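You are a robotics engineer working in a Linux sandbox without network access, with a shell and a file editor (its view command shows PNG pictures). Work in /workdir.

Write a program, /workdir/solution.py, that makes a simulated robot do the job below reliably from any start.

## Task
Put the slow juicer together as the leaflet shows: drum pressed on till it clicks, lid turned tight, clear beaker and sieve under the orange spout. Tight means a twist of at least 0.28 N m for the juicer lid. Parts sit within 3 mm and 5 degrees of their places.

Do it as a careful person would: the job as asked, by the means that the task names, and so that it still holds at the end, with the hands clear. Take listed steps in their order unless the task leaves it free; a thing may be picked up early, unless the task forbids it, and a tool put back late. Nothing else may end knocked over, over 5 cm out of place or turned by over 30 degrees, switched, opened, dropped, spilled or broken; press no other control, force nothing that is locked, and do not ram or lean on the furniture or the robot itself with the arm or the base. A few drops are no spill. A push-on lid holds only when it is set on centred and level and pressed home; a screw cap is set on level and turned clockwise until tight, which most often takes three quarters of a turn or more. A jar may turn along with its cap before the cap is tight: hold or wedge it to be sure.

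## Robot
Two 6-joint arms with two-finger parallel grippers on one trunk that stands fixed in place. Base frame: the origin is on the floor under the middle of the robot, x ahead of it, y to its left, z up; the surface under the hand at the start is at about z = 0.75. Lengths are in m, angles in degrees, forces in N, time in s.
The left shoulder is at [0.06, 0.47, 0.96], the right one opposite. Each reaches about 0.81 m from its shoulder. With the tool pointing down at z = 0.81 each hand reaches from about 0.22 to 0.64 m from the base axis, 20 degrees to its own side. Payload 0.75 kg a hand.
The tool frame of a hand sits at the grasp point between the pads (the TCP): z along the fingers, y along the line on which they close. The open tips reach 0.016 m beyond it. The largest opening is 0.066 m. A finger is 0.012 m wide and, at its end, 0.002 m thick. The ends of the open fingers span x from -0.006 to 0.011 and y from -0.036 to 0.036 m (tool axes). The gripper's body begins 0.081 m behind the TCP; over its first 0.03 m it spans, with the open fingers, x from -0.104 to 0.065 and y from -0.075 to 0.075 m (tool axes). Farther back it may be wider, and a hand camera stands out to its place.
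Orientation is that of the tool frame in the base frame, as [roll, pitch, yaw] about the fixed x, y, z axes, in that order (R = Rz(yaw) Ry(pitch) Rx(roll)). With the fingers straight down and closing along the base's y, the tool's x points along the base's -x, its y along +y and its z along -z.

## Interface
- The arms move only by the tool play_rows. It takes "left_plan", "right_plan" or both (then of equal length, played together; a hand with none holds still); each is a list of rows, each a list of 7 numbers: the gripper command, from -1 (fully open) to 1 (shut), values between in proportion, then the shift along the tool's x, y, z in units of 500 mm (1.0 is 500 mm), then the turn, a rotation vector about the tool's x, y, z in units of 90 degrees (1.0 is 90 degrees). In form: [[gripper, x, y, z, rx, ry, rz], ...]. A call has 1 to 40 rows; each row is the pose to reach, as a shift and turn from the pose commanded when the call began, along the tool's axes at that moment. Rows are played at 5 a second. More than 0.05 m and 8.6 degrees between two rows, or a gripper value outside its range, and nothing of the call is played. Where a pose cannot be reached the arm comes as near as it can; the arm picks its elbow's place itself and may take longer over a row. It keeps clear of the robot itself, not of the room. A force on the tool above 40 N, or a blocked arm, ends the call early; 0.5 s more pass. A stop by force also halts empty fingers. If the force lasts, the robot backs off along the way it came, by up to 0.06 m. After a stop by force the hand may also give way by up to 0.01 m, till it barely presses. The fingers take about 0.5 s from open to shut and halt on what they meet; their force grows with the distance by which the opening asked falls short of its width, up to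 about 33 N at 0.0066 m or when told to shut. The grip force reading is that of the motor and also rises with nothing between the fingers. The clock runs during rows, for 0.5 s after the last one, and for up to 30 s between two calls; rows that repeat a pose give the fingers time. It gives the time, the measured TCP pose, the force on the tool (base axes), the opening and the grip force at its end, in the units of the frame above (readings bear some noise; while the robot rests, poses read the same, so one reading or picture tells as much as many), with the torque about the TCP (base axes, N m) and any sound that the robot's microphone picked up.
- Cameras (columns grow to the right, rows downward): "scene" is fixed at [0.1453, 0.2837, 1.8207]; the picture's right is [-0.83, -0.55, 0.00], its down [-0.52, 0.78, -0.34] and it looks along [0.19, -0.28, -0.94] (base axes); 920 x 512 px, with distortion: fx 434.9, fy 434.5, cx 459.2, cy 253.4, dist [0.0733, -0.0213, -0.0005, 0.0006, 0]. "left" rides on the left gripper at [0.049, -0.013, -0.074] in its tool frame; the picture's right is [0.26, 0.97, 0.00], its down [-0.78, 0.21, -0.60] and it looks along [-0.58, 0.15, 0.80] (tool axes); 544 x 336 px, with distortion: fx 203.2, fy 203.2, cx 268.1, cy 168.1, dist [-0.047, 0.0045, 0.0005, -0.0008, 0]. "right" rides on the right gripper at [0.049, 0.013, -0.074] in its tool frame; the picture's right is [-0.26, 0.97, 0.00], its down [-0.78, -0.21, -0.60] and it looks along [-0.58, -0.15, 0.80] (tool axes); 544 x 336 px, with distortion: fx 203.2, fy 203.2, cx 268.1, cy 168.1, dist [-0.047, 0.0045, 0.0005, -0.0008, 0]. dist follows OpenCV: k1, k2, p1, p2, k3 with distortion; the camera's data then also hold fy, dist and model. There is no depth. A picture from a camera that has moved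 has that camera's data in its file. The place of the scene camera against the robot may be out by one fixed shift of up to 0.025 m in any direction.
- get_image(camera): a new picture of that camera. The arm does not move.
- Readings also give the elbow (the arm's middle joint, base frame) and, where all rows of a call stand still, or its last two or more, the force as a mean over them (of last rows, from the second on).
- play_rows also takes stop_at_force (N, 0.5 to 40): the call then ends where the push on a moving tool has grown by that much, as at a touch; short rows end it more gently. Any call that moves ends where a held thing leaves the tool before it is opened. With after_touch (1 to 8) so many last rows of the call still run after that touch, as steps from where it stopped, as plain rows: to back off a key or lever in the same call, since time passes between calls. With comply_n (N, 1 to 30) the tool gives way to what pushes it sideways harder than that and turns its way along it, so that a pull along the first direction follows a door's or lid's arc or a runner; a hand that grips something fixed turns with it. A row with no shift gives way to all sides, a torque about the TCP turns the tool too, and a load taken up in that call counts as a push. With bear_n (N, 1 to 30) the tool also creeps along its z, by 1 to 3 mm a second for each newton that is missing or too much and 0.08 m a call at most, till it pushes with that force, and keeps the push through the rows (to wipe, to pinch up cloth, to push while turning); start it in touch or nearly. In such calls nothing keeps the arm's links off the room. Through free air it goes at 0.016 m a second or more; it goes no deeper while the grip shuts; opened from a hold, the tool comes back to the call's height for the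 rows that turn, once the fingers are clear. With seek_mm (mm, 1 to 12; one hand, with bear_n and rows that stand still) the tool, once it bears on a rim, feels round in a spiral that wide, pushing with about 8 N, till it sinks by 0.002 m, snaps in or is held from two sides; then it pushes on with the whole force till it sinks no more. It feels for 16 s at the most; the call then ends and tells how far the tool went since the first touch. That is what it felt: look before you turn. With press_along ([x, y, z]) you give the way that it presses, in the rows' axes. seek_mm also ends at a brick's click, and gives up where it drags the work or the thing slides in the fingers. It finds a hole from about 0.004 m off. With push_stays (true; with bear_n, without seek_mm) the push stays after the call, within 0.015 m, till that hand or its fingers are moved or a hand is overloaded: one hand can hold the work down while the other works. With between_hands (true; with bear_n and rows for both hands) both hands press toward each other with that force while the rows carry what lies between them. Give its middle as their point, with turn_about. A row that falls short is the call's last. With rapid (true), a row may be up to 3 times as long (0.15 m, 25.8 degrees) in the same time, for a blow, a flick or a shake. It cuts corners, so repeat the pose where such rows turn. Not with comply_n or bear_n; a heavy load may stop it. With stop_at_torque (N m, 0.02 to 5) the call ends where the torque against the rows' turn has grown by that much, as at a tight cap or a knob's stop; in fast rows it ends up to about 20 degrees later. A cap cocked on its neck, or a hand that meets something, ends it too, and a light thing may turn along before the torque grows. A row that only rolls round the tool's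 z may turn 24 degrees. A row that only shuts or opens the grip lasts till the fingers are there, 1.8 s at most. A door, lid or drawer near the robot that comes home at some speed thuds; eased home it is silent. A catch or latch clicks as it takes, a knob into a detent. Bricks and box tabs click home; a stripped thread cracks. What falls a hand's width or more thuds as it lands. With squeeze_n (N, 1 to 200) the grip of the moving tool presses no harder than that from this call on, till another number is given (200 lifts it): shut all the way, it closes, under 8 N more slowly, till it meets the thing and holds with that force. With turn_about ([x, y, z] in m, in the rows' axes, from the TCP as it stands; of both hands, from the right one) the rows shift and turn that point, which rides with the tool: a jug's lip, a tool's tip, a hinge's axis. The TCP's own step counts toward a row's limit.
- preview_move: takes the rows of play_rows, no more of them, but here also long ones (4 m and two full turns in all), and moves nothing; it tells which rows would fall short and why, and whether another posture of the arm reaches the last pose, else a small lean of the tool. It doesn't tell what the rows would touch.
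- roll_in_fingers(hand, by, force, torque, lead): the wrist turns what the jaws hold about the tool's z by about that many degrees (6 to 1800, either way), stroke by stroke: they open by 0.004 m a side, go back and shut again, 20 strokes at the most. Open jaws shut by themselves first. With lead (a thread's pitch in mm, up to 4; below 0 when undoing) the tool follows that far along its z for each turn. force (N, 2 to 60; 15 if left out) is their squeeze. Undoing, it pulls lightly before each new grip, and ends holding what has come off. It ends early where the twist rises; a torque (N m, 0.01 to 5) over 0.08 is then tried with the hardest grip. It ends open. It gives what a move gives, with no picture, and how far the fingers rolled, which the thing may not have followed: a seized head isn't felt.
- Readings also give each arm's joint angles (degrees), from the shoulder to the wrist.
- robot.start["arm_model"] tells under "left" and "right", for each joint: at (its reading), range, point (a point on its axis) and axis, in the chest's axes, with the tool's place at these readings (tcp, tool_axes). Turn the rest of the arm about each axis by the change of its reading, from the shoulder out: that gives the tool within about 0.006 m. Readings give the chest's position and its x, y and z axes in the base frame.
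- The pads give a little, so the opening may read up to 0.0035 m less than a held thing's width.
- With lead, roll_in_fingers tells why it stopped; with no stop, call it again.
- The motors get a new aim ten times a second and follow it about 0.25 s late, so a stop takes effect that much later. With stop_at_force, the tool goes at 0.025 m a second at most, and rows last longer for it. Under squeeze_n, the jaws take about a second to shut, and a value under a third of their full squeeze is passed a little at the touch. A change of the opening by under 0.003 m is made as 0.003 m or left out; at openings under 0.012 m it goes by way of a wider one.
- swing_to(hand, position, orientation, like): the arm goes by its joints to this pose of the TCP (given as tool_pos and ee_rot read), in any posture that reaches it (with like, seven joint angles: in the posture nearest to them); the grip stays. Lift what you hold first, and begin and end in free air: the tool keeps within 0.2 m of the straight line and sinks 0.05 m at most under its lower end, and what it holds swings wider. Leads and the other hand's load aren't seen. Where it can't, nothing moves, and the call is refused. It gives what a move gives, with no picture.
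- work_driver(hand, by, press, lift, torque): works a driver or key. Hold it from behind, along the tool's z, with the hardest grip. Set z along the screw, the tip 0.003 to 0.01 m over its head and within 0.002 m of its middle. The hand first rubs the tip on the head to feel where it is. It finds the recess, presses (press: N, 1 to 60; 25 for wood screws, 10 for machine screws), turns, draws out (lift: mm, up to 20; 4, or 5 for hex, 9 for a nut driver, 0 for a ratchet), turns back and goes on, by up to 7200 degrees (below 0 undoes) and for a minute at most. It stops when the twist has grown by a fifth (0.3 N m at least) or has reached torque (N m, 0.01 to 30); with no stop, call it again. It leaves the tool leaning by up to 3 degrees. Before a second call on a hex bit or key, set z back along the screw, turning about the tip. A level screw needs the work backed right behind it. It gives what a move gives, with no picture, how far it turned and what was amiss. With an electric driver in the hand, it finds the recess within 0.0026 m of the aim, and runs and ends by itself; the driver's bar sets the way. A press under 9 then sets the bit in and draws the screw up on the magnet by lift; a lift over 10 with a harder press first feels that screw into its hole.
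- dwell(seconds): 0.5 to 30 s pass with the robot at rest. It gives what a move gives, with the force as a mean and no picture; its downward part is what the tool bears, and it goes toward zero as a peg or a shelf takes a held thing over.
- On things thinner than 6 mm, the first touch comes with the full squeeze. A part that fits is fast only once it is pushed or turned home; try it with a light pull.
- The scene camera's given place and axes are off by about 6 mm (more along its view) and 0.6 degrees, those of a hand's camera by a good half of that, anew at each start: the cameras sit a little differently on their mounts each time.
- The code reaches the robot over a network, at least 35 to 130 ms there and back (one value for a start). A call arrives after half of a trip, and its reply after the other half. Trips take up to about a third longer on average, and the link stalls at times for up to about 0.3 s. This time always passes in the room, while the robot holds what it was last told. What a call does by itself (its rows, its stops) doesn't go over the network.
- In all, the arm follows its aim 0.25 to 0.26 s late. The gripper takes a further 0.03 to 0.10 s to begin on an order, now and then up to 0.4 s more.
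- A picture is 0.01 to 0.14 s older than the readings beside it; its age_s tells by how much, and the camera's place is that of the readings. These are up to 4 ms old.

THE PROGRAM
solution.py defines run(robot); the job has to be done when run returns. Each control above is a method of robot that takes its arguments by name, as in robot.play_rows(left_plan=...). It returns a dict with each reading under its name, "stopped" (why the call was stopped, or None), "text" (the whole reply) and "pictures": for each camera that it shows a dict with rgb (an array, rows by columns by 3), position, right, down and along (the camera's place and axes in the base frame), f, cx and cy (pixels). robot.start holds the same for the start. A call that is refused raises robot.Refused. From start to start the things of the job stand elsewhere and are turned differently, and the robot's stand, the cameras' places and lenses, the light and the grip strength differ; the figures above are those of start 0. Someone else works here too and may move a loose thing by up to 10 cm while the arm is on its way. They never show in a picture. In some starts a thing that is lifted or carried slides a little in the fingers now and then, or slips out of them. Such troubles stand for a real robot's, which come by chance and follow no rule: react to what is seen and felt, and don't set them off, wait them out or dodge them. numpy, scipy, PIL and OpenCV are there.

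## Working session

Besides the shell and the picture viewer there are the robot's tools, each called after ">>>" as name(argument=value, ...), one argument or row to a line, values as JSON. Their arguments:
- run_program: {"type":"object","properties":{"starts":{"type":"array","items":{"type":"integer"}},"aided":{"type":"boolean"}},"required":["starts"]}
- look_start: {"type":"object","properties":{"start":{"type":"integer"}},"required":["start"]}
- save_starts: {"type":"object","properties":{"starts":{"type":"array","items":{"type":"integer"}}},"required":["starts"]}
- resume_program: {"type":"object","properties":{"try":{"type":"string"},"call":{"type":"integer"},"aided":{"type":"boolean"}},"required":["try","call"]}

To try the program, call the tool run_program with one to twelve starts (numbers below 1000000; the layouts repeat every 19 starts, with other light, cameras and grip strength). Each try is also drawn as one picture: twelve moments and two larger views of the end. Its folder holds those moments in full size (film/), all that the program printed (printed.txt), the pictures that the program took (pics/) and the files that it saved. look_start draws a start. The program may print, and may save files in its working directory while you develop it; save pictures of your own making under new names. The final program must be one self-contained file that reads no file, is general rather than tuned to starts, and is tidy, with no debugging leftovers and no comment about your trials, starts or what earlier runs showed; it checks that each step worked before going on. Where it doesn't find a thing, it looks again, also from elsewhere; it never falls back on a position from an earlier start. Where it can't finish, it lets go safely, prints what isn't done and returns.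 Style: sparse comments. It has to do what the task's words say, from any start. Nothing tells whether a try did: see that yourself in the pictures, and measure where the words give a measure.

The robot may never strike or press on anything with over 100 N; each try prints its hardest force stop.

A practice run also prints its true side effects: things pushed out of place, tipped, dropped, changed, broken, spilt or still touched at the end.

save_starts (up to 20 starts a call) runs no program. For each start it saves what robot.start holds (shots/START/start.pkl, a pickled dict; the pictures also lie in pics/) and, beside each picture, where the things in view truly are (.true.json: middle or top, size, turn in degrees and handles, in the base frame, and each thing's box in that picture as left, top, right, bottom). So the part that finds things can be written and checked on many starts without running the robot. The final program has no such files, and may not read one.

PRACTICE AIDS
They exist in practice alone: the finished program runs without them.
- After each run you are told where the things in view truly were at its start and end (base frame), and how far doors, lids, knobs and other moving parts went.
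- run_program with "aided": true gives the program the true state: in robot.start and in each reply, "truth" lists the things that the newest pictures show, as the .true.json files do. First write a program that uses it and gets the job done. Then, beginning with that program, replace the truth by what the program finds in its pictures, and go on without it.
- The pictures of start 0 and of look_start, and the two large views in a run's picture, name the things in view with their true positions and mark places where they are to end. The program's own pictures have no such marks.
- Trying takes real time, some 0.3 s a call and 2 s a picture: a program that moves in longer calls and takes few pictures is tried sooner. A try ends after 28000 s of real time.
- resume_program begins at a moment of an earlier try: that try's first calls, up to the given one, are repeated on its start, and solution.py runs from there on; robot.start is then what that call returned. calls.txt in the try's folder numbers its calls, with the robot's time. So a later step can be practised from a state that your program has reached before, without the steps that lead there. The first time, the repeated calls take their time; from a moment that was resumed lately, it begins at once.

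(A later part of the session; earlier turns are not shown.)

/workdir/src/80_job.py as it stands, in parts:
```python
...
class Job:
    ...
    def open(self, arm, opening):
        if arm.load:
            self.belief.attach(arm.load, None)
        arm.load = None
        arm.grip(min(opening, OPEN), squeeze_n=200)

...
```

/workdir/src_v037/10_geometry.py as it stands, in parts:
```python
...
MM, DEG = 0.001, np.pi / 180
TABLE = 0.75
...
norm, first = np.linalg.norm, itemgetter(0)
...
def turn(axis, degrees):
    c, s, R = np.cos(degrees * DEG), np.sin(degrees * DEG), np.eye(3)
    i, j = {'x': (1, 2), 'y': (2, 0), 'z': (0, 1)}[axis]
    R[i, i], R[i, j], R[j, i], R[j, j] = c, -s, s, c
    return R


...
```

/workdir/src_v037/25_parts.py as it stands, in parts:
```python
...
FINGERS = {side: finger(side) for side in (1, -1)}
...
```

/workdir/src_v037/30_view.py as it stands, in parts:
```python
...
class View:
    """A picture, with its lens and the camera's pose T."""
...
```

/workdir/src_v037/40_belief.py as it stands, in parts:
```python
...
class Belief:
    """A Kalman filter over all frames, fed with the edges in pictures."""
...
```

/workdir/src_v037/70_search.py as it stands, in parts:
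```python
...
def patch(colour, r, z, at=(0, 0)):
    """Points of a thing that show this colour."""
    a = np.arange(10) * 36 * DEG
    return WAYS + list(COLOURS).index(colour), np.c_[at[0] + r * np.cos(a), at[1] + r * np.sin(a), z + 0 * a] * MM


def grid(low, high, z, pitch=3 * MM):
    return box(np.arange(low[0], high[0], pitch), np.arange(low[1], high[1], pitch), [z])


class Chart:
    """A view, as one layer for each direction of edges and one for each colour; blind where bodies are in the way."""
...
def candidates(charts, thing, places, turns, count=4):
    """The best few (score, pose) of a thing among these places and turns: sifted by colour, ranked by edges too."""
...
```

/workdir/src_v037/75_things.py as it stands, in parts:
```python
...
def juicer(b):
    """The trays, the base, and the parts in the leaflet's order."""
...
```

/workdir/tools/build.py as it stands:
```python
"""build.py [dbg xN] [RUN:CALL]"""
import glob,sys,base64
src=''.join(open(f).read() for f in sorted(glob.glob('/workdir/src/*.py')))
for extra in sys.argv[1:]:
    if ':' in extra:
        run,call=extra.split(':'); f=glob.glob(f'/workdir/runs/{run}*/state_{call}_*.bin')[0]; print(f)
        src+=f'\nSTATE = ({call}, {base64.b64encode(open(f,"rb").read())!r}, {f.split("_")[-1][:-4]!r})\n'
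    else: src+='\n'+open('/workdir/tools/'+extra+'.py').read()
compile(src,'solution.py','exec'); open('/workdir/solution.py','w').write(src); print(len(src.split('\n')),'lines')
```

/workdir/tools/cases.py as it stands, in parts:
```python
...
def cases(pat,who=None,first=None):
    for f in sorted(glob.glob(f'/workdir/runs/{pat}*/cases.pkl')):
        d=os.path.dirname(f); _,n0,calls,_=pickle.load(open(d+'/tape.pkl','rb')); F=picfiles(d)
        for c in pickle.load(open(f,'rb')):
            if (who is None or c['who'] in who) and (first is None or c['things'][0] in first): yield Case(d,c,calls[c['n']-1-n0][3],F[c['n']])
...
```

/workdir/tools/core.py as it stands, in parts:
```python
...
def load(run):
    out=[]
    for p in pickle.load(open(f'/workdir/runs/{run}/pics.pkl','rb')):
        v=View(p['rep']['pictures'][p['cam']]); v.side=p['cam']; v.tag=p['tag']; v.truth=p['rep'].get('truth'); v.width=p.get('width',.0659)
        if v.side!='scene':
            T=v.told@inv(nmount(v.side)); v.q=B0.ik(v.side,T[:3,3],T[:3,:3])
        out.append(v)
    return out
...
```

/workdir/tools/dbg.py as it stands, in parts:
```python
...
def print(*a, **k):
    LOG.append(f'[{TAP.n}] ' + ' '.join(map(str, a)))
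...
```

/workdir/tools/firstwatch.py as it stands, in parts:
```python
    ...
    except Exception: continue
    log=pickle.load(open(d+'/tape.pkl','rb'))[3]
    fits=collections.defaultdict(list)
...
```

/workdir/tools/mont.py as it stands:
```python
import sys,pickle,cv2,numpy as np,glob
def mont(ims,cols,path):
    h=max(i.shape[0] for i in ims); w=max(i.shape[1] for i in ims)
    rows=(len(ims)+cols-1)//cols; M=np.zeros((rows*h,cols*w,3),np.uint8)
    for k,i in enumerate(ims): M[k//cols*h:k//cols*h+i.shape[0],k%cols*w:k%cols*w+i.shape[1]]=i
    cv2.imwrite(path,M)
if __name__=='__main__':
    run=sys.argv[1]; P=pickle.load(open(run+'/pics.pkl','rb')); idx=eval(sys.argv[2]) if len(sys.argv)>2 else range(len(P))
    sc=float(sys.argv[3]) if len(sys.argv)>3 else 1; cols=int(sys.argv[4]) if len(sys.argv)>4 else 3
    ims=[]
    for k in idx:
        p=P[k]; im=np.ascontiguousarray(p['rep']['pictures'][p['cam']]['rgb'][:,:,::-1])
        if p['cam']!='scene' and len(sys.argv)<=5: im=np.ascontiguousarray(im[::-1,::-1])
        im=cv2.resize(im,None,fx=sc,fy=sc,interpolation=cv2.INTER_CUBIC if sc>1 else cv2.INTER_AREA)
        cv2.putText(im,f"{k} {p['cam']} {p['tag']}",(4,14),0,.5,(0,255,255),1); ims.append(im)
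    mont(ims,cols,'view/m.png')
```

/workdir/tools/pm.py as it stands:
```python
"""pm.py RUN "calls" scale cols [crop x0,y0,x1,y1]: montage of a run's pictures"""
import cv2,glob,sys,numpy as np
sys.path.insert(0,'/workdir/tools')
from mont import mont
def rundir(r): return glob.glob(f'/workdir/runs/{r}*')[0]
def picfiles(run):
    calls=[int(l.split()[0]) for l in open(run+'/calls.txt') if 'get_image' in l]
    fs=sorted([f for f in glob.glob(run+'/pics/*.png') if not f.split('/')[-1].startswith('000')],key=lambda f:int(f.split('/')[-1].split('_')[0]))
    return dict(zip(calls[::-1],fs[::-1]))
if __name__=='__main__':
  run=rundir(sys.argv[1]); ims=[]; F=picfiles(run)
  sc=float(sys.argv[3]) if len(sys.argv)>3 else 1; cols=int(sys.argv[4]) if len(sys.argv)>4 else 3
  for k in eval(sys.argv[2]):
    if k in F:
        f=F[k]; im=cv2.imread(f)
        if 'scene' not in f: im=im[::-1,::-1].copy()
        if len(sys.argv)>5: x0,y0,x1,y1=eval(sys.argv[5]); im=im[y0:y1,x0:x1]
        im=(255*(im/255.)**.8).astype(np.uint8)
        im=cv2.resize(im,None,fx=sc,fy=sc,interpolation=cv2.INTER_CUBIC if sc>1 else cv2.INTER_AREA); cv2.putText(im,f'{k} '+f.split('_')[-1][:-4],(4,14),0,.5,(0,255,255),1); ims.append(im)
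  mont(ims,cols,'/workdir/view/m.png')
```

```bash
cd /workdir
cp -r src src_v038; python3 tools/build.py dbg x10 032_start53:220; ls runs | grep 036; head -5 runs/036*/calls.txt
```

```text
/workdir/runs/032_start53/state_220_before_cage.bin
1667 lines
036_start53
1 1.9 s swing_to
2 3.5 s swing_to
3 3.6 s get_image
4 11.2 s play_rows
5 11.2 s get_image
```

>>> resume_program(
  try="032_start53",
  call=220,
  aided=true,
)

```text
start 53: the program ran to its end; ended at 1132 s after 356 calls; force stops 0; side effects: none; picture: runs/039_start53/film.png
truly, at the start (base frame, m): slow juicer base middle [0.55, 0.005, 0.813], turned -90.0 degrees; green wiper cage middle [0.499, 0.208, 0.781], turned -90.0 degrees; clear juice beaker middle [0.387, 0.414, 0.786], turned -90.0 degrees; froth sieve middle [0.387, 0.32, 0.769], turned -90.0 degrees; orange seal middle [0.387, 0.238, 0.759], turned -90.0 degrees; cone strainer middle [0.493, -0.333, 0.786], turned -92.0 degrees; black pulp beaker middle [0.489, -0.427, 0.786], turned -92.0 degrees; brown auger middle [0.38, -0.212, 0.788], turned -92.0 degrees; cream feed cone middle [0.382, -0.305, 0.771], turned -92.0 degrees; black pusher middle [0.378, -0.399, 0.79], turned -92.0 degrees; juicing drum middle [0.499, 0.365, 0.779], turned -90.0 degrees; juicer lid middle [0.491, -0.223, 0.796], turned -92.0 degrees; right juicer tray middle [0.437, -0.315, 0.756], turned -92.0 degrees; left juicer tray middle [0.445, 0.31, 0.756], turned -90.0 degrees; bar spoon middle [0.575, -0.36, 0.754], turned 88.0 degrees; blue ice cream ball middle [0.663, -0.27, 0.779], turned -10.0 degrees
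truly, at the end (base frame, m): slow juicer base middle [0.418, 0.003, 0.813], turned -84.0 degrees; green wiper cage middle [0.419, 0.003, 0.883], turned -110.0 degrees; clear juice beaker middle [0.408, 0.096, 0.794], turned -110.0 degrees; froth sieve middle [0.408, 0.096, 0.819], turned -95.0 degrees; cone strainer middle [0.418, 0.003, 0.888], turned -69.0 degrees; black pulp beaker middle [0.429, -0.09, 0.794], turned -43.0 degrees; brown auger middle [0.419, 0.003, 0.9], turned -83.0 degrees; cream feed cone middle [0.419, 0.003, 0.979], turned -42.0 degrees; black pusher middle [0.375, -0.413, 0.79], turned -148.0 degrees; juicing drum middle [0.418, 0.004, 0.875], turned -84.0 degrees; juicer lid middle [0.418, 0.003, 0.932], turned -107.0 degrees; right juicer tray middle [0.437, -0.315, 0.756], turned -92.0 degrees; left juicer tray middle [0.445, 0.31, 0.756], turned -90.0 degrees; paper straw middle [0.595, 0.63, 0.858], turned 145.0 degrees; paper straw middle [0.602, 0.636, 0.858], turned 134.0 degrees; paper straw middle [0.623, 0.581, 0.858], turned -84.0 degrees
truly, parts that move: window handle turns from 0 (shut) to 90 (open) degrees: 0 at the start, 0 to 0 on the way, 0 at the end
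[230] CORRUPTED cage (0.05, 0.04)
[232] Cage: the base is not where it was.
[236] scene base [(np.float64(0.42), [420.0, 2.0], 6), (np.float64(0.27), [444.0, 22.0], 15), (np.float64(0.24), [716.0, -54.0], 6)]
[325] CORRUPTED strainer (-0.02, -0.06)
[326] Strainer: the base is not where it was.
[329] scene base [(np.float64(0.24), [716.0, -26.0], 3), (np.float64(0.23), [712.0, -54.0], 0), (np.float64(0.22), [408.0, 2.0], 12)]
[331] Base: the base is not where it was; looking again.
[333] scene base [(np.float64(0.25), [712.0, -26.0], 0), (np.float64(0.24), [708.0, -54.0], 3), (np.float64(0.23), [408.0, 2.0], 12)]
[335] Base: the base is not where it was; looking again.
[337] scene base [(np.float64(0.24), [716.0, -22.0], -12), (np.float64(0.23), [704.0, -54.0], 6), (np.float64(0.22), [400.0, -2.0], 15)]
[400] CORRUPTED lid (0.0, 0.06)
[402] Lid: the base is not where it was.
[406] scene base [(np.float64(0.27), [728.0, -246.0], -6), (np.float64(0.27), [528.0, -146.0], 30), (np.float64(0.27), [740.0, -210.0], -12)]
[414] Base: the base is not where it was; looking again.
[416] scene base [(np.float64(0.31), [420.0, 6.0], 6), (np.float64(0.24), [716.0, -26.0], 3), (np.float64(0.22), [712.0, -54.0], 3)]
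[497] The lid is tight: 1.27 N m after 108 degrees.
[536] CORRUPTED pusher (0.04, -0.03)
[538] Pusher: the base is not where it was.
[541] scene base [(np.float64(0.27), [636.0, -238.0], 36), (np.float64(0.26), [600.0, -186.0], 42), (np.float64(0.25), [748.0, -210.0], 0)]
[549] Base: the base is not where it was; looking again.
[551] scene base [(np.float64(0.24), [716.0, -50.0], 0), (np.float64(0.24), [712.0, -14.0], -6), (np.float64(0.22), [736.0, -26.0], -3)]
[555] Base: the base is not where it was; looking again.
[557] scene base [(np.float64(0.24), [712.0, -14.0], -6), (np.float64(0.23), [408.0, 2.0], 12), (np.float64(0.22), [712.0, -50.0], 3)]
[573] Pusher: it is out of reach.
[574] Pusher: it is out of reach.
[575] Pusher: it is out of reach.
[576] Pusher: it is out of reach.
[576] Pusher: it is out of reach.
[576] Pusher: it is out of reach.
[576] Pusher: it is out of reach.
[576] CRASH Traceback (most recent call last):
  File "solution.py", line 1644, in run
    if STATE: tap.first = STATE[0]; resume(thawed(base64.b64decode(STATE[1]), tap), STATE[2])
```

```bash
cd /workdir; grep -nE "^\[(32[5-9]|33[0-9]|34[0-3]|40[0-9]|41[0-9]|5[3-7][0-9])\]" runs/039_start53/log.txt | grep -v "  move" | cut -c1-200 | head -130; python3 tools/pm.py 039 "[236,329,406,541,543,545]" 1 3
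```

```text
158:[325] CORRUPTED strainer (-0.02, -0.06)
159:[326]    fit strain 0.22 d3.7; base 0.34 d2.1; clear  0.10 d2.1; sieve 0.28 d2.0; drum 0.26 d1.8; seal 0.18 d1.8; cage 0.23 d1.8
160:[326]    fit strain 0.33 d7.6; base 0.23 d1.0; clear  0.13 d1.1; sieve 0.27 d1.1; drum 0.18 d0.8; seal 0.32 d0.8; cage 0.19 d0.8
161:[326]    fit strain 0.25 d17.2; base 0.37 d1.0; clear  0.10 d1.1; black  0.01 d0.8; sieve 0.25 d1.1; drum 0.21 d0.8; seal 0.36 d0.8; cage 0.24 d0.8
162:[326] Strainer: the base is not where it was.
165:[329] scene base [(np.float64(0.24), [716.0, -26.0], 3), (np.float64(0.23), [712.0, -54.0], 0), (np.float64(0.22), [408.0, 2.0], 12)]
166:[329]    fit base 0.39 d0.0; clear  0.25 d0.0; black  0.36 d0.0; sieve 0.44 d0.0; drum 0.27 d0.0; cage 0.32 d0.0
167:[329]    fit base 0.45 d4.9; clear  0.20 d4.6; black  0.40 d5.3; sieve 0.42 d4.8; drum 0.36 d5.3; cage 0.35 d5.3
168:[329]   LOCATED base [708.5, -51.4, 750.4] -0.2 ([0.418, 0.003, 0.813], [0.75, 0.876], -84.0, 0)
169:[329] == [329] found  cpu 22
171:[331]    fit base 0.33 d9.4; clear  0.09 d8.8; black  0.31 d9.9; sieve 0.26 d8.5; drum 0.21 d8.6; cage 0.25 d8.6
172:[331]    fit base 0.37 d23.1; clear  0.12 d23.2; black  0.42 d23.0; sieve 0.28 d23.2; drum 0.21 d23.3; cage 0.24 d23.3
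173:[331] Base: the base is not where it was; looking again.
175:[333] scene base [(np.float64(0.25), [712.0, -26.0], 0), (np.float64(0.24), [708.0, -54.0], 3), (np.float64(0.23), [408.0, 2.0], 12)]
176:[333]    fit base 0.32 d0.0; clear  0.24 d0.0; sieve 0.46 d0.0; drum 0.30 d0.0; cage 0.45 d0.0
177:[333]    fit base 0.41 d32.0; clear  0.23 d37.7; black  0.45 d26.7; sieve 0.41 d37.7; drum 0.28 d32.1; cage 0.51 d32.1
178:[333]   LOCATED base [733.8, -72.0, 750.2] -1.1 ([0.418, 0.003, 0.813], [0.75, 0.876], -84.0, 0)
180:[335]    fit base 0.29 d3.2; clear  0.12 d4.4; black  0.23 d4.5; sieve 0.35 d4.4; drum 0.22 d2.7; cage 0.25 d2.6
181:[335]    fit base 0.33 d12.7; clear  0.12 d13.3; black  0.40 d12.2; sieve 0.25 d13.4; drum 0.21 d12.8; cage 0.31 d12.8
182:[335] Base: the base is not where it was; looking again.
184:[337] scene base [(np.float64(0.24), [716.0, -22.0], -12), (np.float64(0.23), [704.0, -54.0], 6), (np.float64(0.22), [400.0, -2.0], 15)]
185:[337]    fit base 0.38 d0.0; clear  0.22 d0.0; sieve 0.32 d0.0; drum 0.33 d0.0; cage 0.48 d0.0
186:[337]    fit base 0.35 d0.0; clear  0.15 d0.0; black  0.33 d0.0; sieve 0.48 d0.0; drum 0.62 d0.0
187:[337]    fit base 0.80 d19.2; clear  0.56 d34.3; black  0.71 d4.3; sieve 0.54 d34.3; drum 0.59 d19.3; cage 0.63 d19.4
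188:[337]   LOCATED base [418.7, 3.3, 749.9] 5.8 ([0.418, 0.003, 0.813], [0.75, 0.876], -84.0, 0)
191:[340]    fit base 0.76 d0.2; clear  0.51 d0.4; black  0.60 d0.5; sieve 0.74 d0.5; drum 0.60 d0.6; cage 0.65 d0.6
192:[340]    fit base 0.76 d0.2; clear  0.51 d0.4; black  0.60 d0.5; sieve 0.74 d0.5; drum 0.60 d0.6; cage 0.65 d0.6
194:[342]    fit base 0.71 d0.4; clear  0.16 d0.4; sieve 0.84 d0.4; drum 0.59 d0.3; cage 0.72 d0.4
195:[342]    fit base 0.71 d0.4; clear  0.16 d0.5; sieve 0.84 d0.4; drum 0.60 d0.4; cage 0.72 d0.4
196:[342]   base at [0.419 0.003 0.75 ] 5.7 ([0.418, 0.003, 0.813], [0.75, 0.876], -84.0, 0)
283:[400]    fit lid 0.57 d2.6
284:[400]    fit lid 0.57 d2.7
285:[400]     watch lid belief [51.5, -231.3, -111.9] 0.3 true [50.0, -232.5, -111.0] 0 yaw -8.0
286:[400] CORRUPTED lid (0.0, 0.06)
288:[402]    fit lid 0.52 d0.3; base 0.01 d1.7; clear  0.01 d1.9; sieve 0.12 d1.8; drum 0.12 d1.6; cage 0.09 d1.6; strain 0.08 d1.5; auger 0.18 d1.7
289:[402]    fit lid 0.52 d1.0; base 0.01 d1.8; clear  0.01 d1.9; sieve 0.11 d1.8; drum 0.12 d1.6; cage 0.10 d1.6; strain 0.08 d1.6; auger 0.18 d1.7
290:[402] Lid: the base is not where it was.
294:[406] scene base [(np.float64(0.27), [728.0, -246.0], -6), (np.float64(0.27), [528.0, -146.0], 30), (np.float64(0.27), [740.0, -210.0], -12)]
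295:[406]    fit base 0.41 d43.7; clear  0.24 d53.8; black  0.44 d33.8; sieve 0.53 d53.7; drum 0.37 d43.4; cage 0.48 d43.4; strain 0.47 d43.4; auger 0.10 d43.4
296:[406]   LOCATED base [687.0, -256.1, 749.8] 0.4 ([0.418, 0.003, 0.813], [0.75, 0.876], -84.0, 0)
298:[408]    fit lid 0.62 d0.3
299:[408]    fit lid 0.62 d0.3
303:[412] == [412] found  cpu 45
305:[414]    fit base 0.30 d5.6; clear  0.24 d5.2; black  0.25 d6.3; sieve 0.28 d5.5; drum 0.28 d6.4; cage 0.16 d6.5; strain 0.06 d6.5; auger 0.04 d6.6
306:[414]    fit base 0.33 d8.1; clear  0.23 d9.9; black  0.34 d14.1; sieve 0.36 d9.7; drum 0.31 d7.5; cage 0.13 d7.5; strain 0.06 d7.4; auger 0.03 d7.4
307:[414] Base: the base is not where it was; looking again.
309:[416] scene base [(np.float64(0.31), [420.0, 6.0], 6), (np.float64(0.24), [716.0, -26.0], 3), (np.float64(0.22), [712.0, -54.0], 3)]
310:[416]    fit base 0.81 d3.4; clear  0.53 d3.4; black  0.71 d3.3; sieve 0.56 d3.3; drum 0.59 d3.1; cage 0.65 d3.0; strain 0.68 d3.0; auger 0.79 d3.1
311:[416]   LOCATED base [420.0, 3.5, 749.9] 5.8 ([0.418, 0.003, 0.813], [0.75, 0.876], -84.0, 0)
314:[419]    fit base 0.76 d0.6; clear  0.50 d0.9; black  0.62 d0.5; sieve 0.74 d0.9; drum 0.59 d0.9; cage 0.64 d0.9; strain 0.71 d0.8; auger 0.76 d2.0
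315:[419]    fit base 0.76 d0.7; clear  0.50 d0.9; black  0.62 d0.6; sieve 0.74 d1.0; drum 0.59 d0.9; cage 0.64 d0.9; strain 0.71 d0.8; auger 0.76 d2.0
473:[534]   held 26.3
475:[536]    fit pusher 0.71 d1.7
476:[536]    fit pusher 0.72 d1.8
477:[536]     watch pusher belief [-82.2, -395.6, -159.4] 0.9 true [-81.9, -396.6, -160.0] 0 yaw -9.0
478:[536] CORRUPTED pusher (0.04, -0.03)
480:[538]    fit pusher 0.76 d0.1; sieve 0.15 d2.6; drum 0.00 d2.4; cage 0.00 d2.4; strain 0.01 d2.4; lid 0.05 d2.4; feed c 0.16 d2.3
481:[538]    fit pusher 0.76 d0.1; base 0.05 d2.7; sieve 0.17 d2.7; drum 0.00 d2.5; cage 0.00 d2.5; strain 0.01 d2.5; lid 0.05 d2.4; feed c 0.16 d2.3
482:[538] Pusher: the base is not where it was.
485:[541] scene base [(np.float64(0.27), [636.0, -238.0], 36), (np.float64(0.26), [600.0, -186.0], 42), (np.float64(0.25), [748.0, -210.0], 0)]
486:[541]    fit base 0.48 d4.0; clear  0.31 d3.7; sieve 0.24 d3.6; drum 0.39 d4.1; cage 0.43 d4.1; strain 0.37 d4.1; auger 0.31 d4.1; lid 0.36 d4.2; feed c 0.20 d4.3
487:[541]   LOCATED base [640.1, -238.4, 750.1] 38.7 ([0.418, 0.003, 0.813], [0.75, 0.876], -84.0, 0)
489:[543]    fit pusher 0.67 d0.3
490:[543]    fit pusher 0.68 d0.5
494:[547] == [547] found  cpu 69
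496:[549]    fit base 0.20 d4.7; clear  0.01 d4.8; black  0.22 d4.8; sieve 0.12 d4.6; drum 0.21 d4.4; cage 0.29 d4.4; strain 0.27 d4.3; auger 0.23 d4.3; lid 0.23 d4.2; feed c 0.05 d4.0
497:[549]    fit base 0.20 d10.0; clear  0.01 d6.4; black  0.41 d23.4; sieve 0.13 d6.5; drum 0.21 d10.4; cage 0.27 d10.3; strain 0.22 d10.4; auger 0.24 d10.4; lid 0.20 d10.5; feed c 0.05 d10.9
498:[549] Base: the base is not where it was; looking again.
500:[551] scene base [(np.float64(0.24), [716.0, -50.0], 0), (np.float64(0.24), [712.0, -14.0], -6), (np.float64(0.22), [736.0, -26.0], -3)]
501:[551]    fit base 0.47 d32.0; clear  0.15 d32.1; black  0.46 d32.1; sieve 0.35 d32.3; drum 0.41 d32.6; cage 0.45 d32.7; strain 0.45 d32.7; lid 0.50 d32.9; feed c 0.44 d33.5
502:[551]   LOCATED base [714.2, -82.8, 750.2] -0.3 ([0.418, 0.003, 0.813], [0.75, 0.876], -84.0, 0)
504:[553]    fit base 0.36 d5.4; clear  0.10 d5.0; black  0.47 d5.7; sieve 0.22 d4.9; drum 0.29 d5.0; cage 0.29 d4.9; strain 0.31 d5.0; auger 0.13 d4.9; lid 0.26 d4.6; feed c 0.25 d4.5
505:[553]    fit base 0.36 d5.4; clear  0.10 d5.2; black  0.46 d5.6; sieve 0.22 d5.1; drum 0.28 d5.2; cage 0.29 d5.2; strain 0.32 d5.3; auger 0.13 d5.2; lid 0.26 d5.0; feed c 0.24 d5.0
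507:[555]    fit base 0.34 d7.0; clear  0.20 d7.1; black  0.28 d6.8; sieve 0.45 d7.0; drum 0.25 d6.7; cage 0.29 d6.7; strain 0.45 d6.7; auger 0.12 d6.7; lid 0.30 d6.6; feed c 0.28 d6.6
508:[555]    fit base 0.39 d13.0; clear  0.18 d12.6; black  0.32 d13.4; sieve 0.39 d12.5; drum 0.25 d12.7; cage 0.27 d12.7; strain 0.39 d12.7; auger 0.10 d12.7; lid 0.30 d12.6; feed c 0.28 d12.3
509:[555] Base: the base is not where it was; looking again.
511:[557] scene base [(np.float64(0.24), [712.0, -14.0], -6), (np.float64(0.23), [408.0, 2.0], 12), (np.float64(0.22), [712.0, -50.0], 3)]
512:[557]    fit base 0.46 d8.4; clear  0.21 d13.5; black  0.19 d8.5; sieve 0.46 d13.3; drum 0.29 d7.7; cage 0.49 d7.7; strain 0.48 d7.8; auger 0.14 d7.6; lid 0.42 d7.5; feed c 0.30 d7.0
513:[557]   LOCATED base [715.0, -9.3, 750.5] -10.6 ([0.418, 0.003, 0.813], [0.75, 0.876], -84.0, 0)
515:[559]    fit base 0.32 d3.3; clear  0.15 d3.0; black  0.42 d4.5; sieve 0.38 d3.2; drum 0.23 d3.3; cage 0.29 d3.3; strain 0.29 d3.2; auger 0.11 d3.2; lid 0.27 d3.3; feed c 0.44 d3.6
516:[559]    fit base 0.30 d30.6; clear  0.11 d28.4; black  0.32 d32.9; sieve 0.21 d28.5; drum 0.19 d30.8; cage 0.22 d30.8; strain 0.37 d30.8; auger 0.26 d30.8; lid 0.28 d30.8; feed c 0.36 d31.0
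518:[561]    fit base 0.31 d1.8; clear  0.10 d1.7; black  0.39 d2.0; sieve 0.30 d1.6; drum 0.23 d1.5; cage 0.29 d1.5; strain 0.42 d1.5; auger 0.18 d1.4; lid 0.23 d1.4; feed c 0.36 d1.2
519:[561]    fit base 0.28 d25.0; clear  0.15 d24.4; black  0.36 d25.6; sieve 0.34 d24.3; drum 0.31 d24.6; cage 0.26 d24.6; strain 0.35 d24.6; auger 0.18 d24.6; lid 0.30 d24.5; feed c 0.38 d24.2
520:[561]   base at [ 0.715 -0.009  0.75 ] -10.6 ([0.418, 0.003, 0.813], [0.75, 0.876], -84.0, 0)
523:[564]    fit base 0.30 d5.1; clear  0.09 d5.2; black  0.43 d5.1; sieve 0.27 d4.9; drum 0.24 d4.5; cage 0.23 d4.4; strain 0.32 d4.4; auger 0.15 d4.4; lid 0.32 d4.2; feed c 0.16 d3.9
524:[564]    fit base 0.28 d13.6; clear  0.06 d14.6; black  0.42 d12.7; sieve 0.28 d14.5; drum 0.30 d13.5; cage 0.24 d13.5; strain 0.30 d13.4; auger 0.15 d13.5; lid 0.28 d13.4; feed c 0.25 d13.4
526:[566]    fit base 0.28 d3.9; clear  0.09 d4.7; black  0.40 d4.3; sieve 0.33 d4.8; drum 0.23 d3.7; cage 0.31 d3.6; strain 0.41 d3.7; auger 0.21 d3.6; lid 0.30 d3.4; feed c 0.06 d3.5
527:[566]    fit base 0.36 d15.5; clear  0.05 d11.5; black  0.52 d25.4; sieve 0.32 d11.4; drum 0.26 d15.2; cage 0.28 d15.2; strain 0.40 d15.1; auger 0.07 d15.2; lid 0.24 d15.1; feed c 0.21 d14.8
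528:[566]   base at [ 0.715 -0.009  0.75 ] -10.6 ([0.418, 0.003, 0.813], [0.75, 0.876], -84.0, 0)
529:[566]   recovered
532:[569]    fit right  0.71 d1.5
534:[571]    fit right  0.72 d0.3
536:[573]    fit right  0.73 d0.9
537:[573]   survey: missing [] pushe 0.57 0.18 0.17
538:[573]   SOUGHT pusher [377.9, -411.6, 754.0] 0 true ([0.375, -0.413, 0.79], [0.754, 0.826], -148.0, 0)
539:[573]   choose pusher left [inf, 30.0, 0.0, -130.0, -130.0]
540:[573]   choose pusher right [inf, 30.0, 0.0, 40.0, 130.0]
541:[573] Pusher: it is out of reach.
543:[574]   recovered
544:[574]   choose pusher left [inf, 30.0, 0.0, -130.0, -130.0]
545:[574]   choose pusher right [inf, 30.0, 0.0, 40.0, 130.0]
546:[574] Pusher: it is out of reach.
548:[575]   recovered
549:[575]   choose pusher left [inf, 30.0, 0.0, -130.0, -130.0]
550:[575]   choose pusher right [inf, 30.0, 0.0, 40.0, 130.0]
551:[575] Pusher: it is out of reach.
553:[576]   recovered
554:[576]   choose pusher left [inf, 30.0, 0.0, -130.0, -130.0]
555:[576]   choose pusher right [inf, 30.0, 0.0, 40.0, 130.0]
556:[576] Pusher: it is out of reach.
557:[576]   recovered
558:[576]   choose pusher left [inf, 30.0, 0.0, -130.0, -130.0]
559:[576]   choose pusher right [inf, 30.0, 0.0, 40.0, 130.0]
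560:[576] Pusher: it is out of reach.
561:[576]   recovered
562:[576]   choose pusher left [inf, 30.0, 0.0, -130.0, -130.0]
563:[576]   choose pusher right [inf, 30.0, 0.0, 40.0, 130.0]
564:[576] Pusher: it is out of reach.
565:[576]   recovered
566:[576]   choose pusher left [inf, 30.0, 0.0, -130.0, -130.0]
567:[576]   choose pusher right [inf, 30.0, 0.0, 40.0, 130.0]
568:[576] Pusher: it is out of reach.
569:[576] CRASH Traceback (most recent call last):
```

View /workdir/view/m.png

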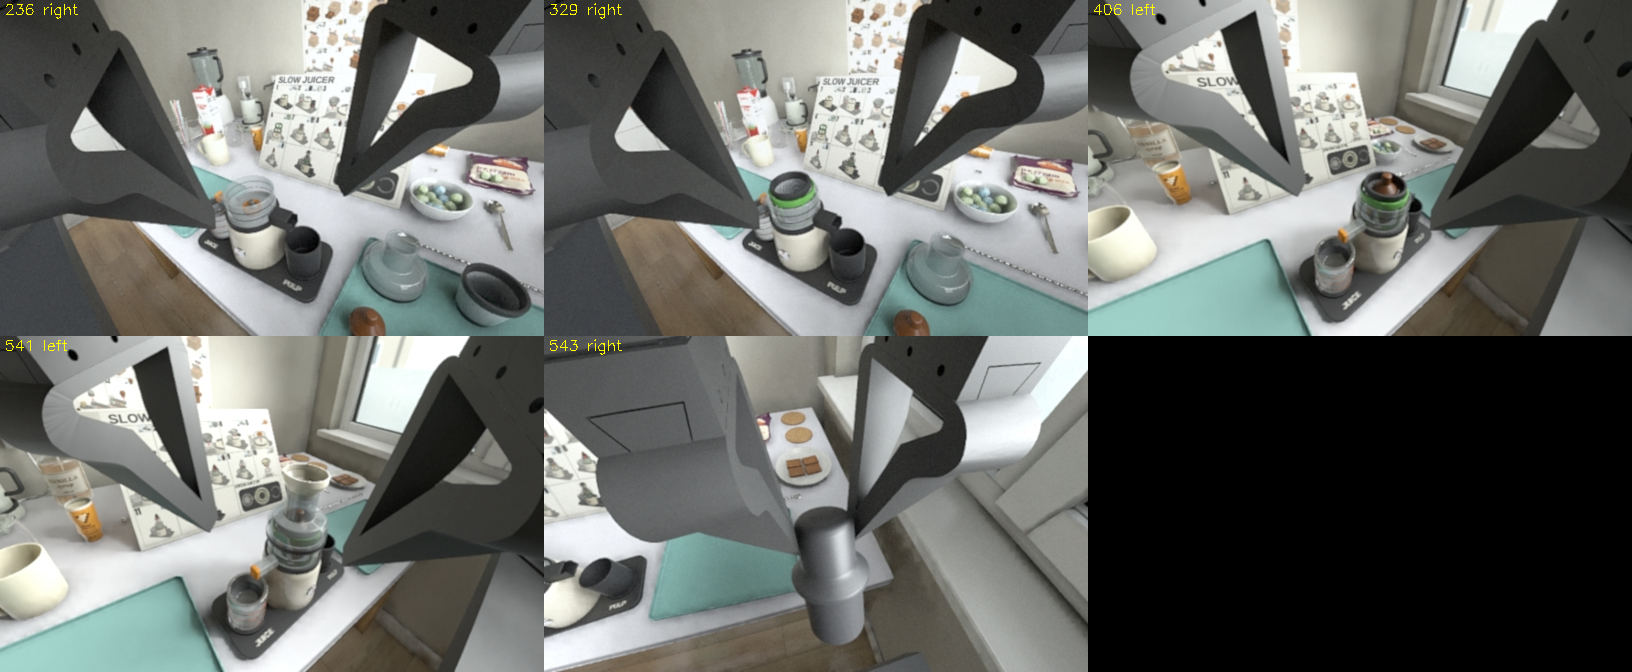

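```bash
cd /workdir; cat tools/core.py; cat > tools/loc.py <<'E'
"""offline check of base candidates on lookout pictures"""
import sys,pickle,glob,cv2,numpy as np,time
sys.path.insert(0,'/workdir/tools')
from core import *
from pm import picfiles
def lookouts(run, calls=None):
    s,f,cs,log=pickle.load(open(run+'/tape.pkl','rb')); F=picfiles(run); out=[]
    for e in log:
        if e[0]=='fit' and e[2][0]=='finger' and e[1] in calls:
            meta=dict(list(cs[e[1]-f-1][3].values())[0]); meta['rgb']=cv2.imread(F[e[1]])[...,::-1]
            v=View(meta); v.T=e[4]
            truth=[l for l in log if l[0]=='look' and l[1]==e[1]][0][5]
            fingers=[(FINGERS[1 if n=='F1' else -1],T) for n,T in e[5] if n in('F1','F-1')]
            out.append((run[-12:],e[1],Chart(v,fingers),truth))
    return out
if __name__=='__main__':
    L=lookouts(glob.glob('/workdir/runs/039*')[0],[236,329,333,406,416,541,551])
    for r in sorted(glob.glob('/workdir/runs/038*')): L+=lookouts(r,[9])
    trays,base,parts=juicer(Belief())
    places,turns=grid((.2,-.25),(.75,.25),TABLE,4*MM),[turn('z',a) for a in range(-45,46,3)]
    sets={'old':base.patches,
     'low':[patch('ivory',20,50)]+[patch('dark',6,11,(x,y)) for x in(-45,) for y in(-115,115)],
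     'low4':[patch('ivory',20,50)]+[patch('dark',6,11,(x,y)) for x in(-45,) for y in(-115,-60,60,115)],
     'low3':[patch('ivory',20,50),patch('ivory',20,30)]+[patch('dark',6,11,(x,y)) for x in(-45,) for y in(-100,100)],
     'low5':[patch('ivory',15,40,(-20,0)),patch('ivory',15,70,(-20,0))]+[patch('dark',8,11,(-45,y)) for y in(-115,-60,60,115)],
    }
    for name,p in sets.items():
        base.patches=p; print(name)
        for run,n,chart,truth in L:
            t=np.array(truth['base']['centre'][:2]); c=candidates([chart],base,places,turns,5)
            print('  ',run,n,' '.join('%s%.2f'%('*' if norm(T[:2,3]-t)<.025 else ' ',s) for s,T in c), [round(norm(T[:2,3]-t)*1000) for s,T in c][:2])
E
python3 tools/loc.py
```

```text
"""dev helpers on top of src/*.py"""
import glob, pickle, sys, json
sys.path.insert(0,'/workdir/tools')
for _f in sorted(glob.glob('/workdir/src/*.py')): exec(compile(open(_f).read(),_f,'exec'))
import base as B0
from mont import mont
from scipy.optimize import least_squares
np.set_printoptions(precision=3, suppress=True, linewidth=200)
SHAPES={'slow juicer base':BASE,'green wiper cage':CAGE,'clear juice beaker':CLEAR,'froth sieve':SIEVE,'orange seal':SEAL,'cone strainer':STRAINER,'black pulp beaker':BLACK,'brown auger':AUGER,'cream feed cone':CONE,'black pusher':PUSHER,'juicing drum':DRUM,'juicer lid':LID,'left juicer tray':TRAY,'right juicer tray':TRAY}
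SHORT=dict(zip(SHAPES,'base cage clear sieve seal strainer black auger cone pusher drum lid ltray rtray'.split()))
SH={SHORT[k]:v for k,v in SHAPES.items()}
def nmount(side):
    sg=-1 if side=='left' else 1
    return pose([.0486,sg*.0129,-.075],Rotation.from_euler('ZXZ',[-90+sg*14.84,36.645,180],degrees=True).as_matrix())
def true_pose(t):
    R=turn('z',t['yaw']+90); p=np.array([*t['centre'][:2],t['foot_top_z'][0]])
    if t['name']=='juicing drum': p=p-R@[0,0,0]
    return pose(p,R)
def true_poses(things): return {SHORT[t['name']]:true_pose(t) for t in things if t['name'] in SHORT}
def load(run):
    out=[]
    for p in pickle.load(open(f'/workdir/runs/{run}/pics.pkl','rb')):
        v=View(p['rep']['pictures'][p['cam']]); v.side=p['cam']; v.tag=p['tag']; v.truth=p['rep'].get('truth'); v.width=p.get('width',.0659)
        if v.side!='scene':
            T=v.told@inv(nmount(v.side)); v.q=B0.ik(v.side,T[:3,3],T[:3,:3])
        out.append(v)
    return out
def fingers(hand,w): return [(FINGERS[s],hand@pose([0,s*w/2,0])) for s in (1,-1)]
COLS=[(0,0,255),(0,255,255),(255,0,255),(255,255,0),(0,255,0),(255,128,0)]
def draw(view,items,scene,sc=3,box=None,gamma=.7,size=None,dots=True,mask=None,r=6):
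    im=(255*(view.rgb[:,:,::-1]/255.)**gamma).astype(np.uint8); H,W=im.shape[:2]
    if mask is not None: im[mask]=im[mask]*.6+np.array([0,0,100])
    pts=[view.trace(sh,T,scene,2) for sh,T in items]
    if box is None: box=(0,0,W,H)
    elif isinstance(box,str):
        uv=pts[0][2]; c=(uv.min(0)+uv.max(0))/2 if len(uv) else np.array([W/2,H/2]); b=int(min(H,np.ptp(uv,axis=0).max()+30)) if len(uv) else H
        x0=int(np.clip(c[0]-b/2,0,W-b)); y0=int(np.clip(c[1]-b/2,0,H-b)); box=(x0,y0,x0+b,y0+b); sc=size/b
    im=cv2.resize(im[box[1]:box[3],box[0]:box[2]],None,fx=sc,fy=sc,interpolation=cv2.INTER_CUBIC)
    if dots:
      for i,X,uv,n,K,G in pts:
        for p,g in zip(uv,G):
            cv2.circle(im,tuple(np.round(((p-box[:2]+.5)*sc-.5)*8).astype(int)),r,COLS[g%6],-1,cv2.LINE_AA,3)
    return im if getattr(view,'side','')=='scene' else np.ascontiguousarray(im[::-1,::-1])
def pick(at,w,pred,sig):
    s=w*np.exp(-.5*((at-pred[:,None])/sig)**2); k=s.argmax(1); j=np.arange(len(k)); return at[j,k],s[j,k]
def rays(view,stepx=1):
    H,W=view.rgb.shape[:2]; g=np.stack(np.meshgrid(np.arange(0,W,stepx),np.arange(0,H,stepx)),-1).reshape(-1,1,2).astype(np.float32)
    K=np.array([[view.focus[0],0,view.centre[0]],[0,view.focus[1],view.centre[1]],[0,0,1]])
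    u=cv2.undistortPoints(g,K,np.array(view.distortion,float))[:,0]; return np.c_[u,np.ones(len(u))]
old
   /039_start53 236 *0.42  0.27  0.24  0.24  0.21 [2, 32]
   /039_start53 329  0.24  0.23 *0.22  0.21  0.20 [299, 299]
   /039_start53 333  0.25  0.24 *0.23  0.21  0.20 [295, 296]
   /039_start53 406  0.27  0.27  0.27  0.26  0.25 [398, 185]
   /039_start53 416 *0.31  0.24  0.22  0.18  0.18 [4, 299]
   /039_start53 541  0.27  0.26  0.25  0.25  0.24 [325, 262]
   /039_start53 551  0.24  0.24  0.22 *0.22 *0.20 [303, 294]
   /038_start45 9 *0.47  0.24  0.22  0.21  0.19 [9, 205]
   /038_start49 9 *0.66 *0.33  0.33  0.27  0.23 [3, 23]
   /038_start54 9 *0.56  0.26  0.25  0.24  0.23 [14, 49]
   /038_start65 9 *0.57  0.28  0.26  0.25  0.25 [13, 181]
low
   /039_start53 236 *0.49  0.33  0.22  0.21  0.20 [2, 29]
   /039_start53 329 *0.44  0.27  0.21  0.20  0.19 [2, 35]
   /039_start53 333 *0.44  0.28  0.22  0.22  0.21 [2, 29]
   /039_start53 406 *0.38  0.26  0.25  0.25  0.24 [2, 393]
   /039_start53 416 *0.48  0.27  0.22  0.22  0.20 [2, 35]
   /039_start53 541 *0.36  0.27  0.25  0.24  0.24 [2, 389]
   /039_start53 551 *0.48  0.28  0.22  0.22  0.19 [2, 32]
   /038_start45 9 *0.47  0.21  0.20  0.18  0.17 [9, 41]
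   /038_start49 9 *0.69 *0.34  0.30  0.23  0.23 [3, 23]
   /038_start54 9 *0.57  0.29 *0.26  0.26  0.24 [14, 177]
   /038_start65 9 *0.60 *0.28  0.27  0.26  0.25 [13, 25]
low4
   /039_start53 236 *0.51  0.33  0.22  0.21  0.19 [2, 29]
   /039_start53 329 *0.47  0.29  0.20  0.19  0.19 [2, 29]
   /039_start53 333 *0.46  0.28  0.21  0.19  0.18 [2, 29]
   /039_start53 406 *0.41  0.27  0.26  0.25  0.24 [2, 322]
   /039_start53 416 *0.47  0.28  0.21  0.21  0.20 [2, 32]
   /039_start53 541 *0.42  0.26  0.26  0.22  0.22 [2, 389]
   /039_start53 551 *0.49  0.30  0.22  0.21  0.20 [2, 29]
   /038_start45 9 *0.47  0.17  0.16  0.16  0.15 [9, 35]
   /038_start49 9 *0.69 *0.33  0.25  0.25  0.24 [3, 23]
   /038_start54 9 *0.56  0.27  0.24  0.24  0.22 [14, 199]
   /038_start65 9 *0.59  0.27 *0.27  0.27  0.23 [13, 183]
low3
   /039_start53 236 *0.46  0.32  0.21  0.21  0.21 [2, 26]
   /039_start53 329 *0.42  0.28  0.23  0.21  0.20 [2, 35]
   /039_start53 333 *0.42  0.26  0.23  0.22  0.21 [2, 35]
   /039_start53 406  0.27  0.27  0.25 *0.25  0.24 [306, 413]
   /039_start53 416 *0.44  0.26  0.22  0.21  0.20 [2, 35]
   /039_start53 541  0.26  0.26  0.26  0.25  0.24 [409, 308]
   /039_start53 551 *0.44  0.27  0.21  0.21  0.20 [2, 29]
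   /038_start45 9 *0.35  0.22  0.22  0.19  0.19 [6, 33]
   /038_start49 9 *0.63 *0.34  0.29  0.28  0.27 [3, 23]
   /038_start54 9 *0.53  0.29  0.26  0.25  0.24 [14, 147]
   /038_start65 9 *0.51  0.28  0.28  0.28  0.25 [13, 181]
low5
   /039_start53 236 *0.52  0.34  0.22  0.20  0.20 [2, 29]
   /039_start53 329 *0.46  0.29  0.20  0.20  0.20 [2, 26]
   /039_start53 333 *0.47  0.30  0.20  0.20  0.19 [2, 26]
   /039_start53 406 *0.41  0.26  0.26  0.25  0.25 [2, 363]
   /039_start53 416 *0.49  0.29  0.21  0.20  0.20 [2, 29]
   /039_start53 541 *0.44  0.27  0.26  0.25  0.22 [2, 405]
   /039_start53 551 *0.49  0.29  0.22  0.21  0.21 [2, 29]
   /038_start45 9 *0.48  0.19  0.18  0.16  0.16 [9, 210]
   /038_start49 9 *0.69 *0.33  0.26  0.24  0.22 [3, 23]
   /038_start54 9 *0.57  0.25 *0.24  0.22  0.22 [14, 152]
   /038_start65 9 *0.59 *0.27  0.27  0.25  0.22 [9, 23]
```

```bash
cd /workdir; python3 - <<'E'
import pickle,glob,numpy as np,collections
S=collections.defaultdict(list)
for run in sorted(glob.glob('runs/032*')+glob.glob('runs/037*')+glob.glob('runs/036*')):
    try: s,f,cs,log=pickle.load(open(run+'/tape.pkl','rb'))
    except Exception as e: print(run,e); continue
    import io
    C=pickle.load(open(run+'/cases.pkl','rb'))
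    best=collections.defaultdict(float)
    for e in log:
        if e[0]=='fit' and e[2][0]=='base': best[e[1]]=max(best[e[1]],e[3][0])
    for c in C:
        if c['things'][0]=='base': S[c['who']].append((round(best[c['n']],2),run[-11:],c['n']))
for k,v in S.items():
    v.sort(); print(k,len(v),[(float(a),b,c) for a,b,c in v[:14]],'median',v[len(v)//2][0])
E
```

```text
view_base 158 [(0.26, '037_start66', 18), (0.27, '032_start48', 25), (0.27, '032_start52', 59), (0.29, '032_start51', 55), (0.68, '032_start56', 54), (0.69, '036_start53', 246), (0.7, '032_start56', 52), (0.7, '037_start64', 58), (0.71, '036_start53', 342), (0.72, '032_start56', 21), (0.72, '036_start53', 416), (0.72, '036_start53', 538), (0.73, '036_start53', 536), (0.73, '037_start63', 61)] median 0.83
pull 264 [(0.45, '032_start45', 45), (0.48, '037_start61', 48), (0.49, '037_start62', 55), (0.5, '032_start53', 47), (0.5, '037_start55', 50), (0.51, '037_start67', 49), (0.52, '037_start62', 47), (0.54, '032_start51', 48), (0.58, '037_start55', 44), (0.58, '037_start55', 46), (0.59, '032_start50', 45), (0.6, '032_start50', 47), (0.6, '037_start62', 49), (0.62, '032_start46', 42)] median 0.76
press 23 [(0.56, '037_start60', 179), (0.62, '032_start56', 182), (0.63, '032_start54', 184), (0.63, '037_start61', 184), (0.67, '032_start53', 178), (0.67, '037_start55', 179), (0.67, '037_start64', 179), (0.67, '037_start67', 194), (0.68, '032_start47', 193), (0.68, '032_start48', 195), (0.69, '032_start45', 180), (0.7, '037_start63', 192), (0.71, '032_start46', 176), (0.71, '037_start57', 182)] median 0.7
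```

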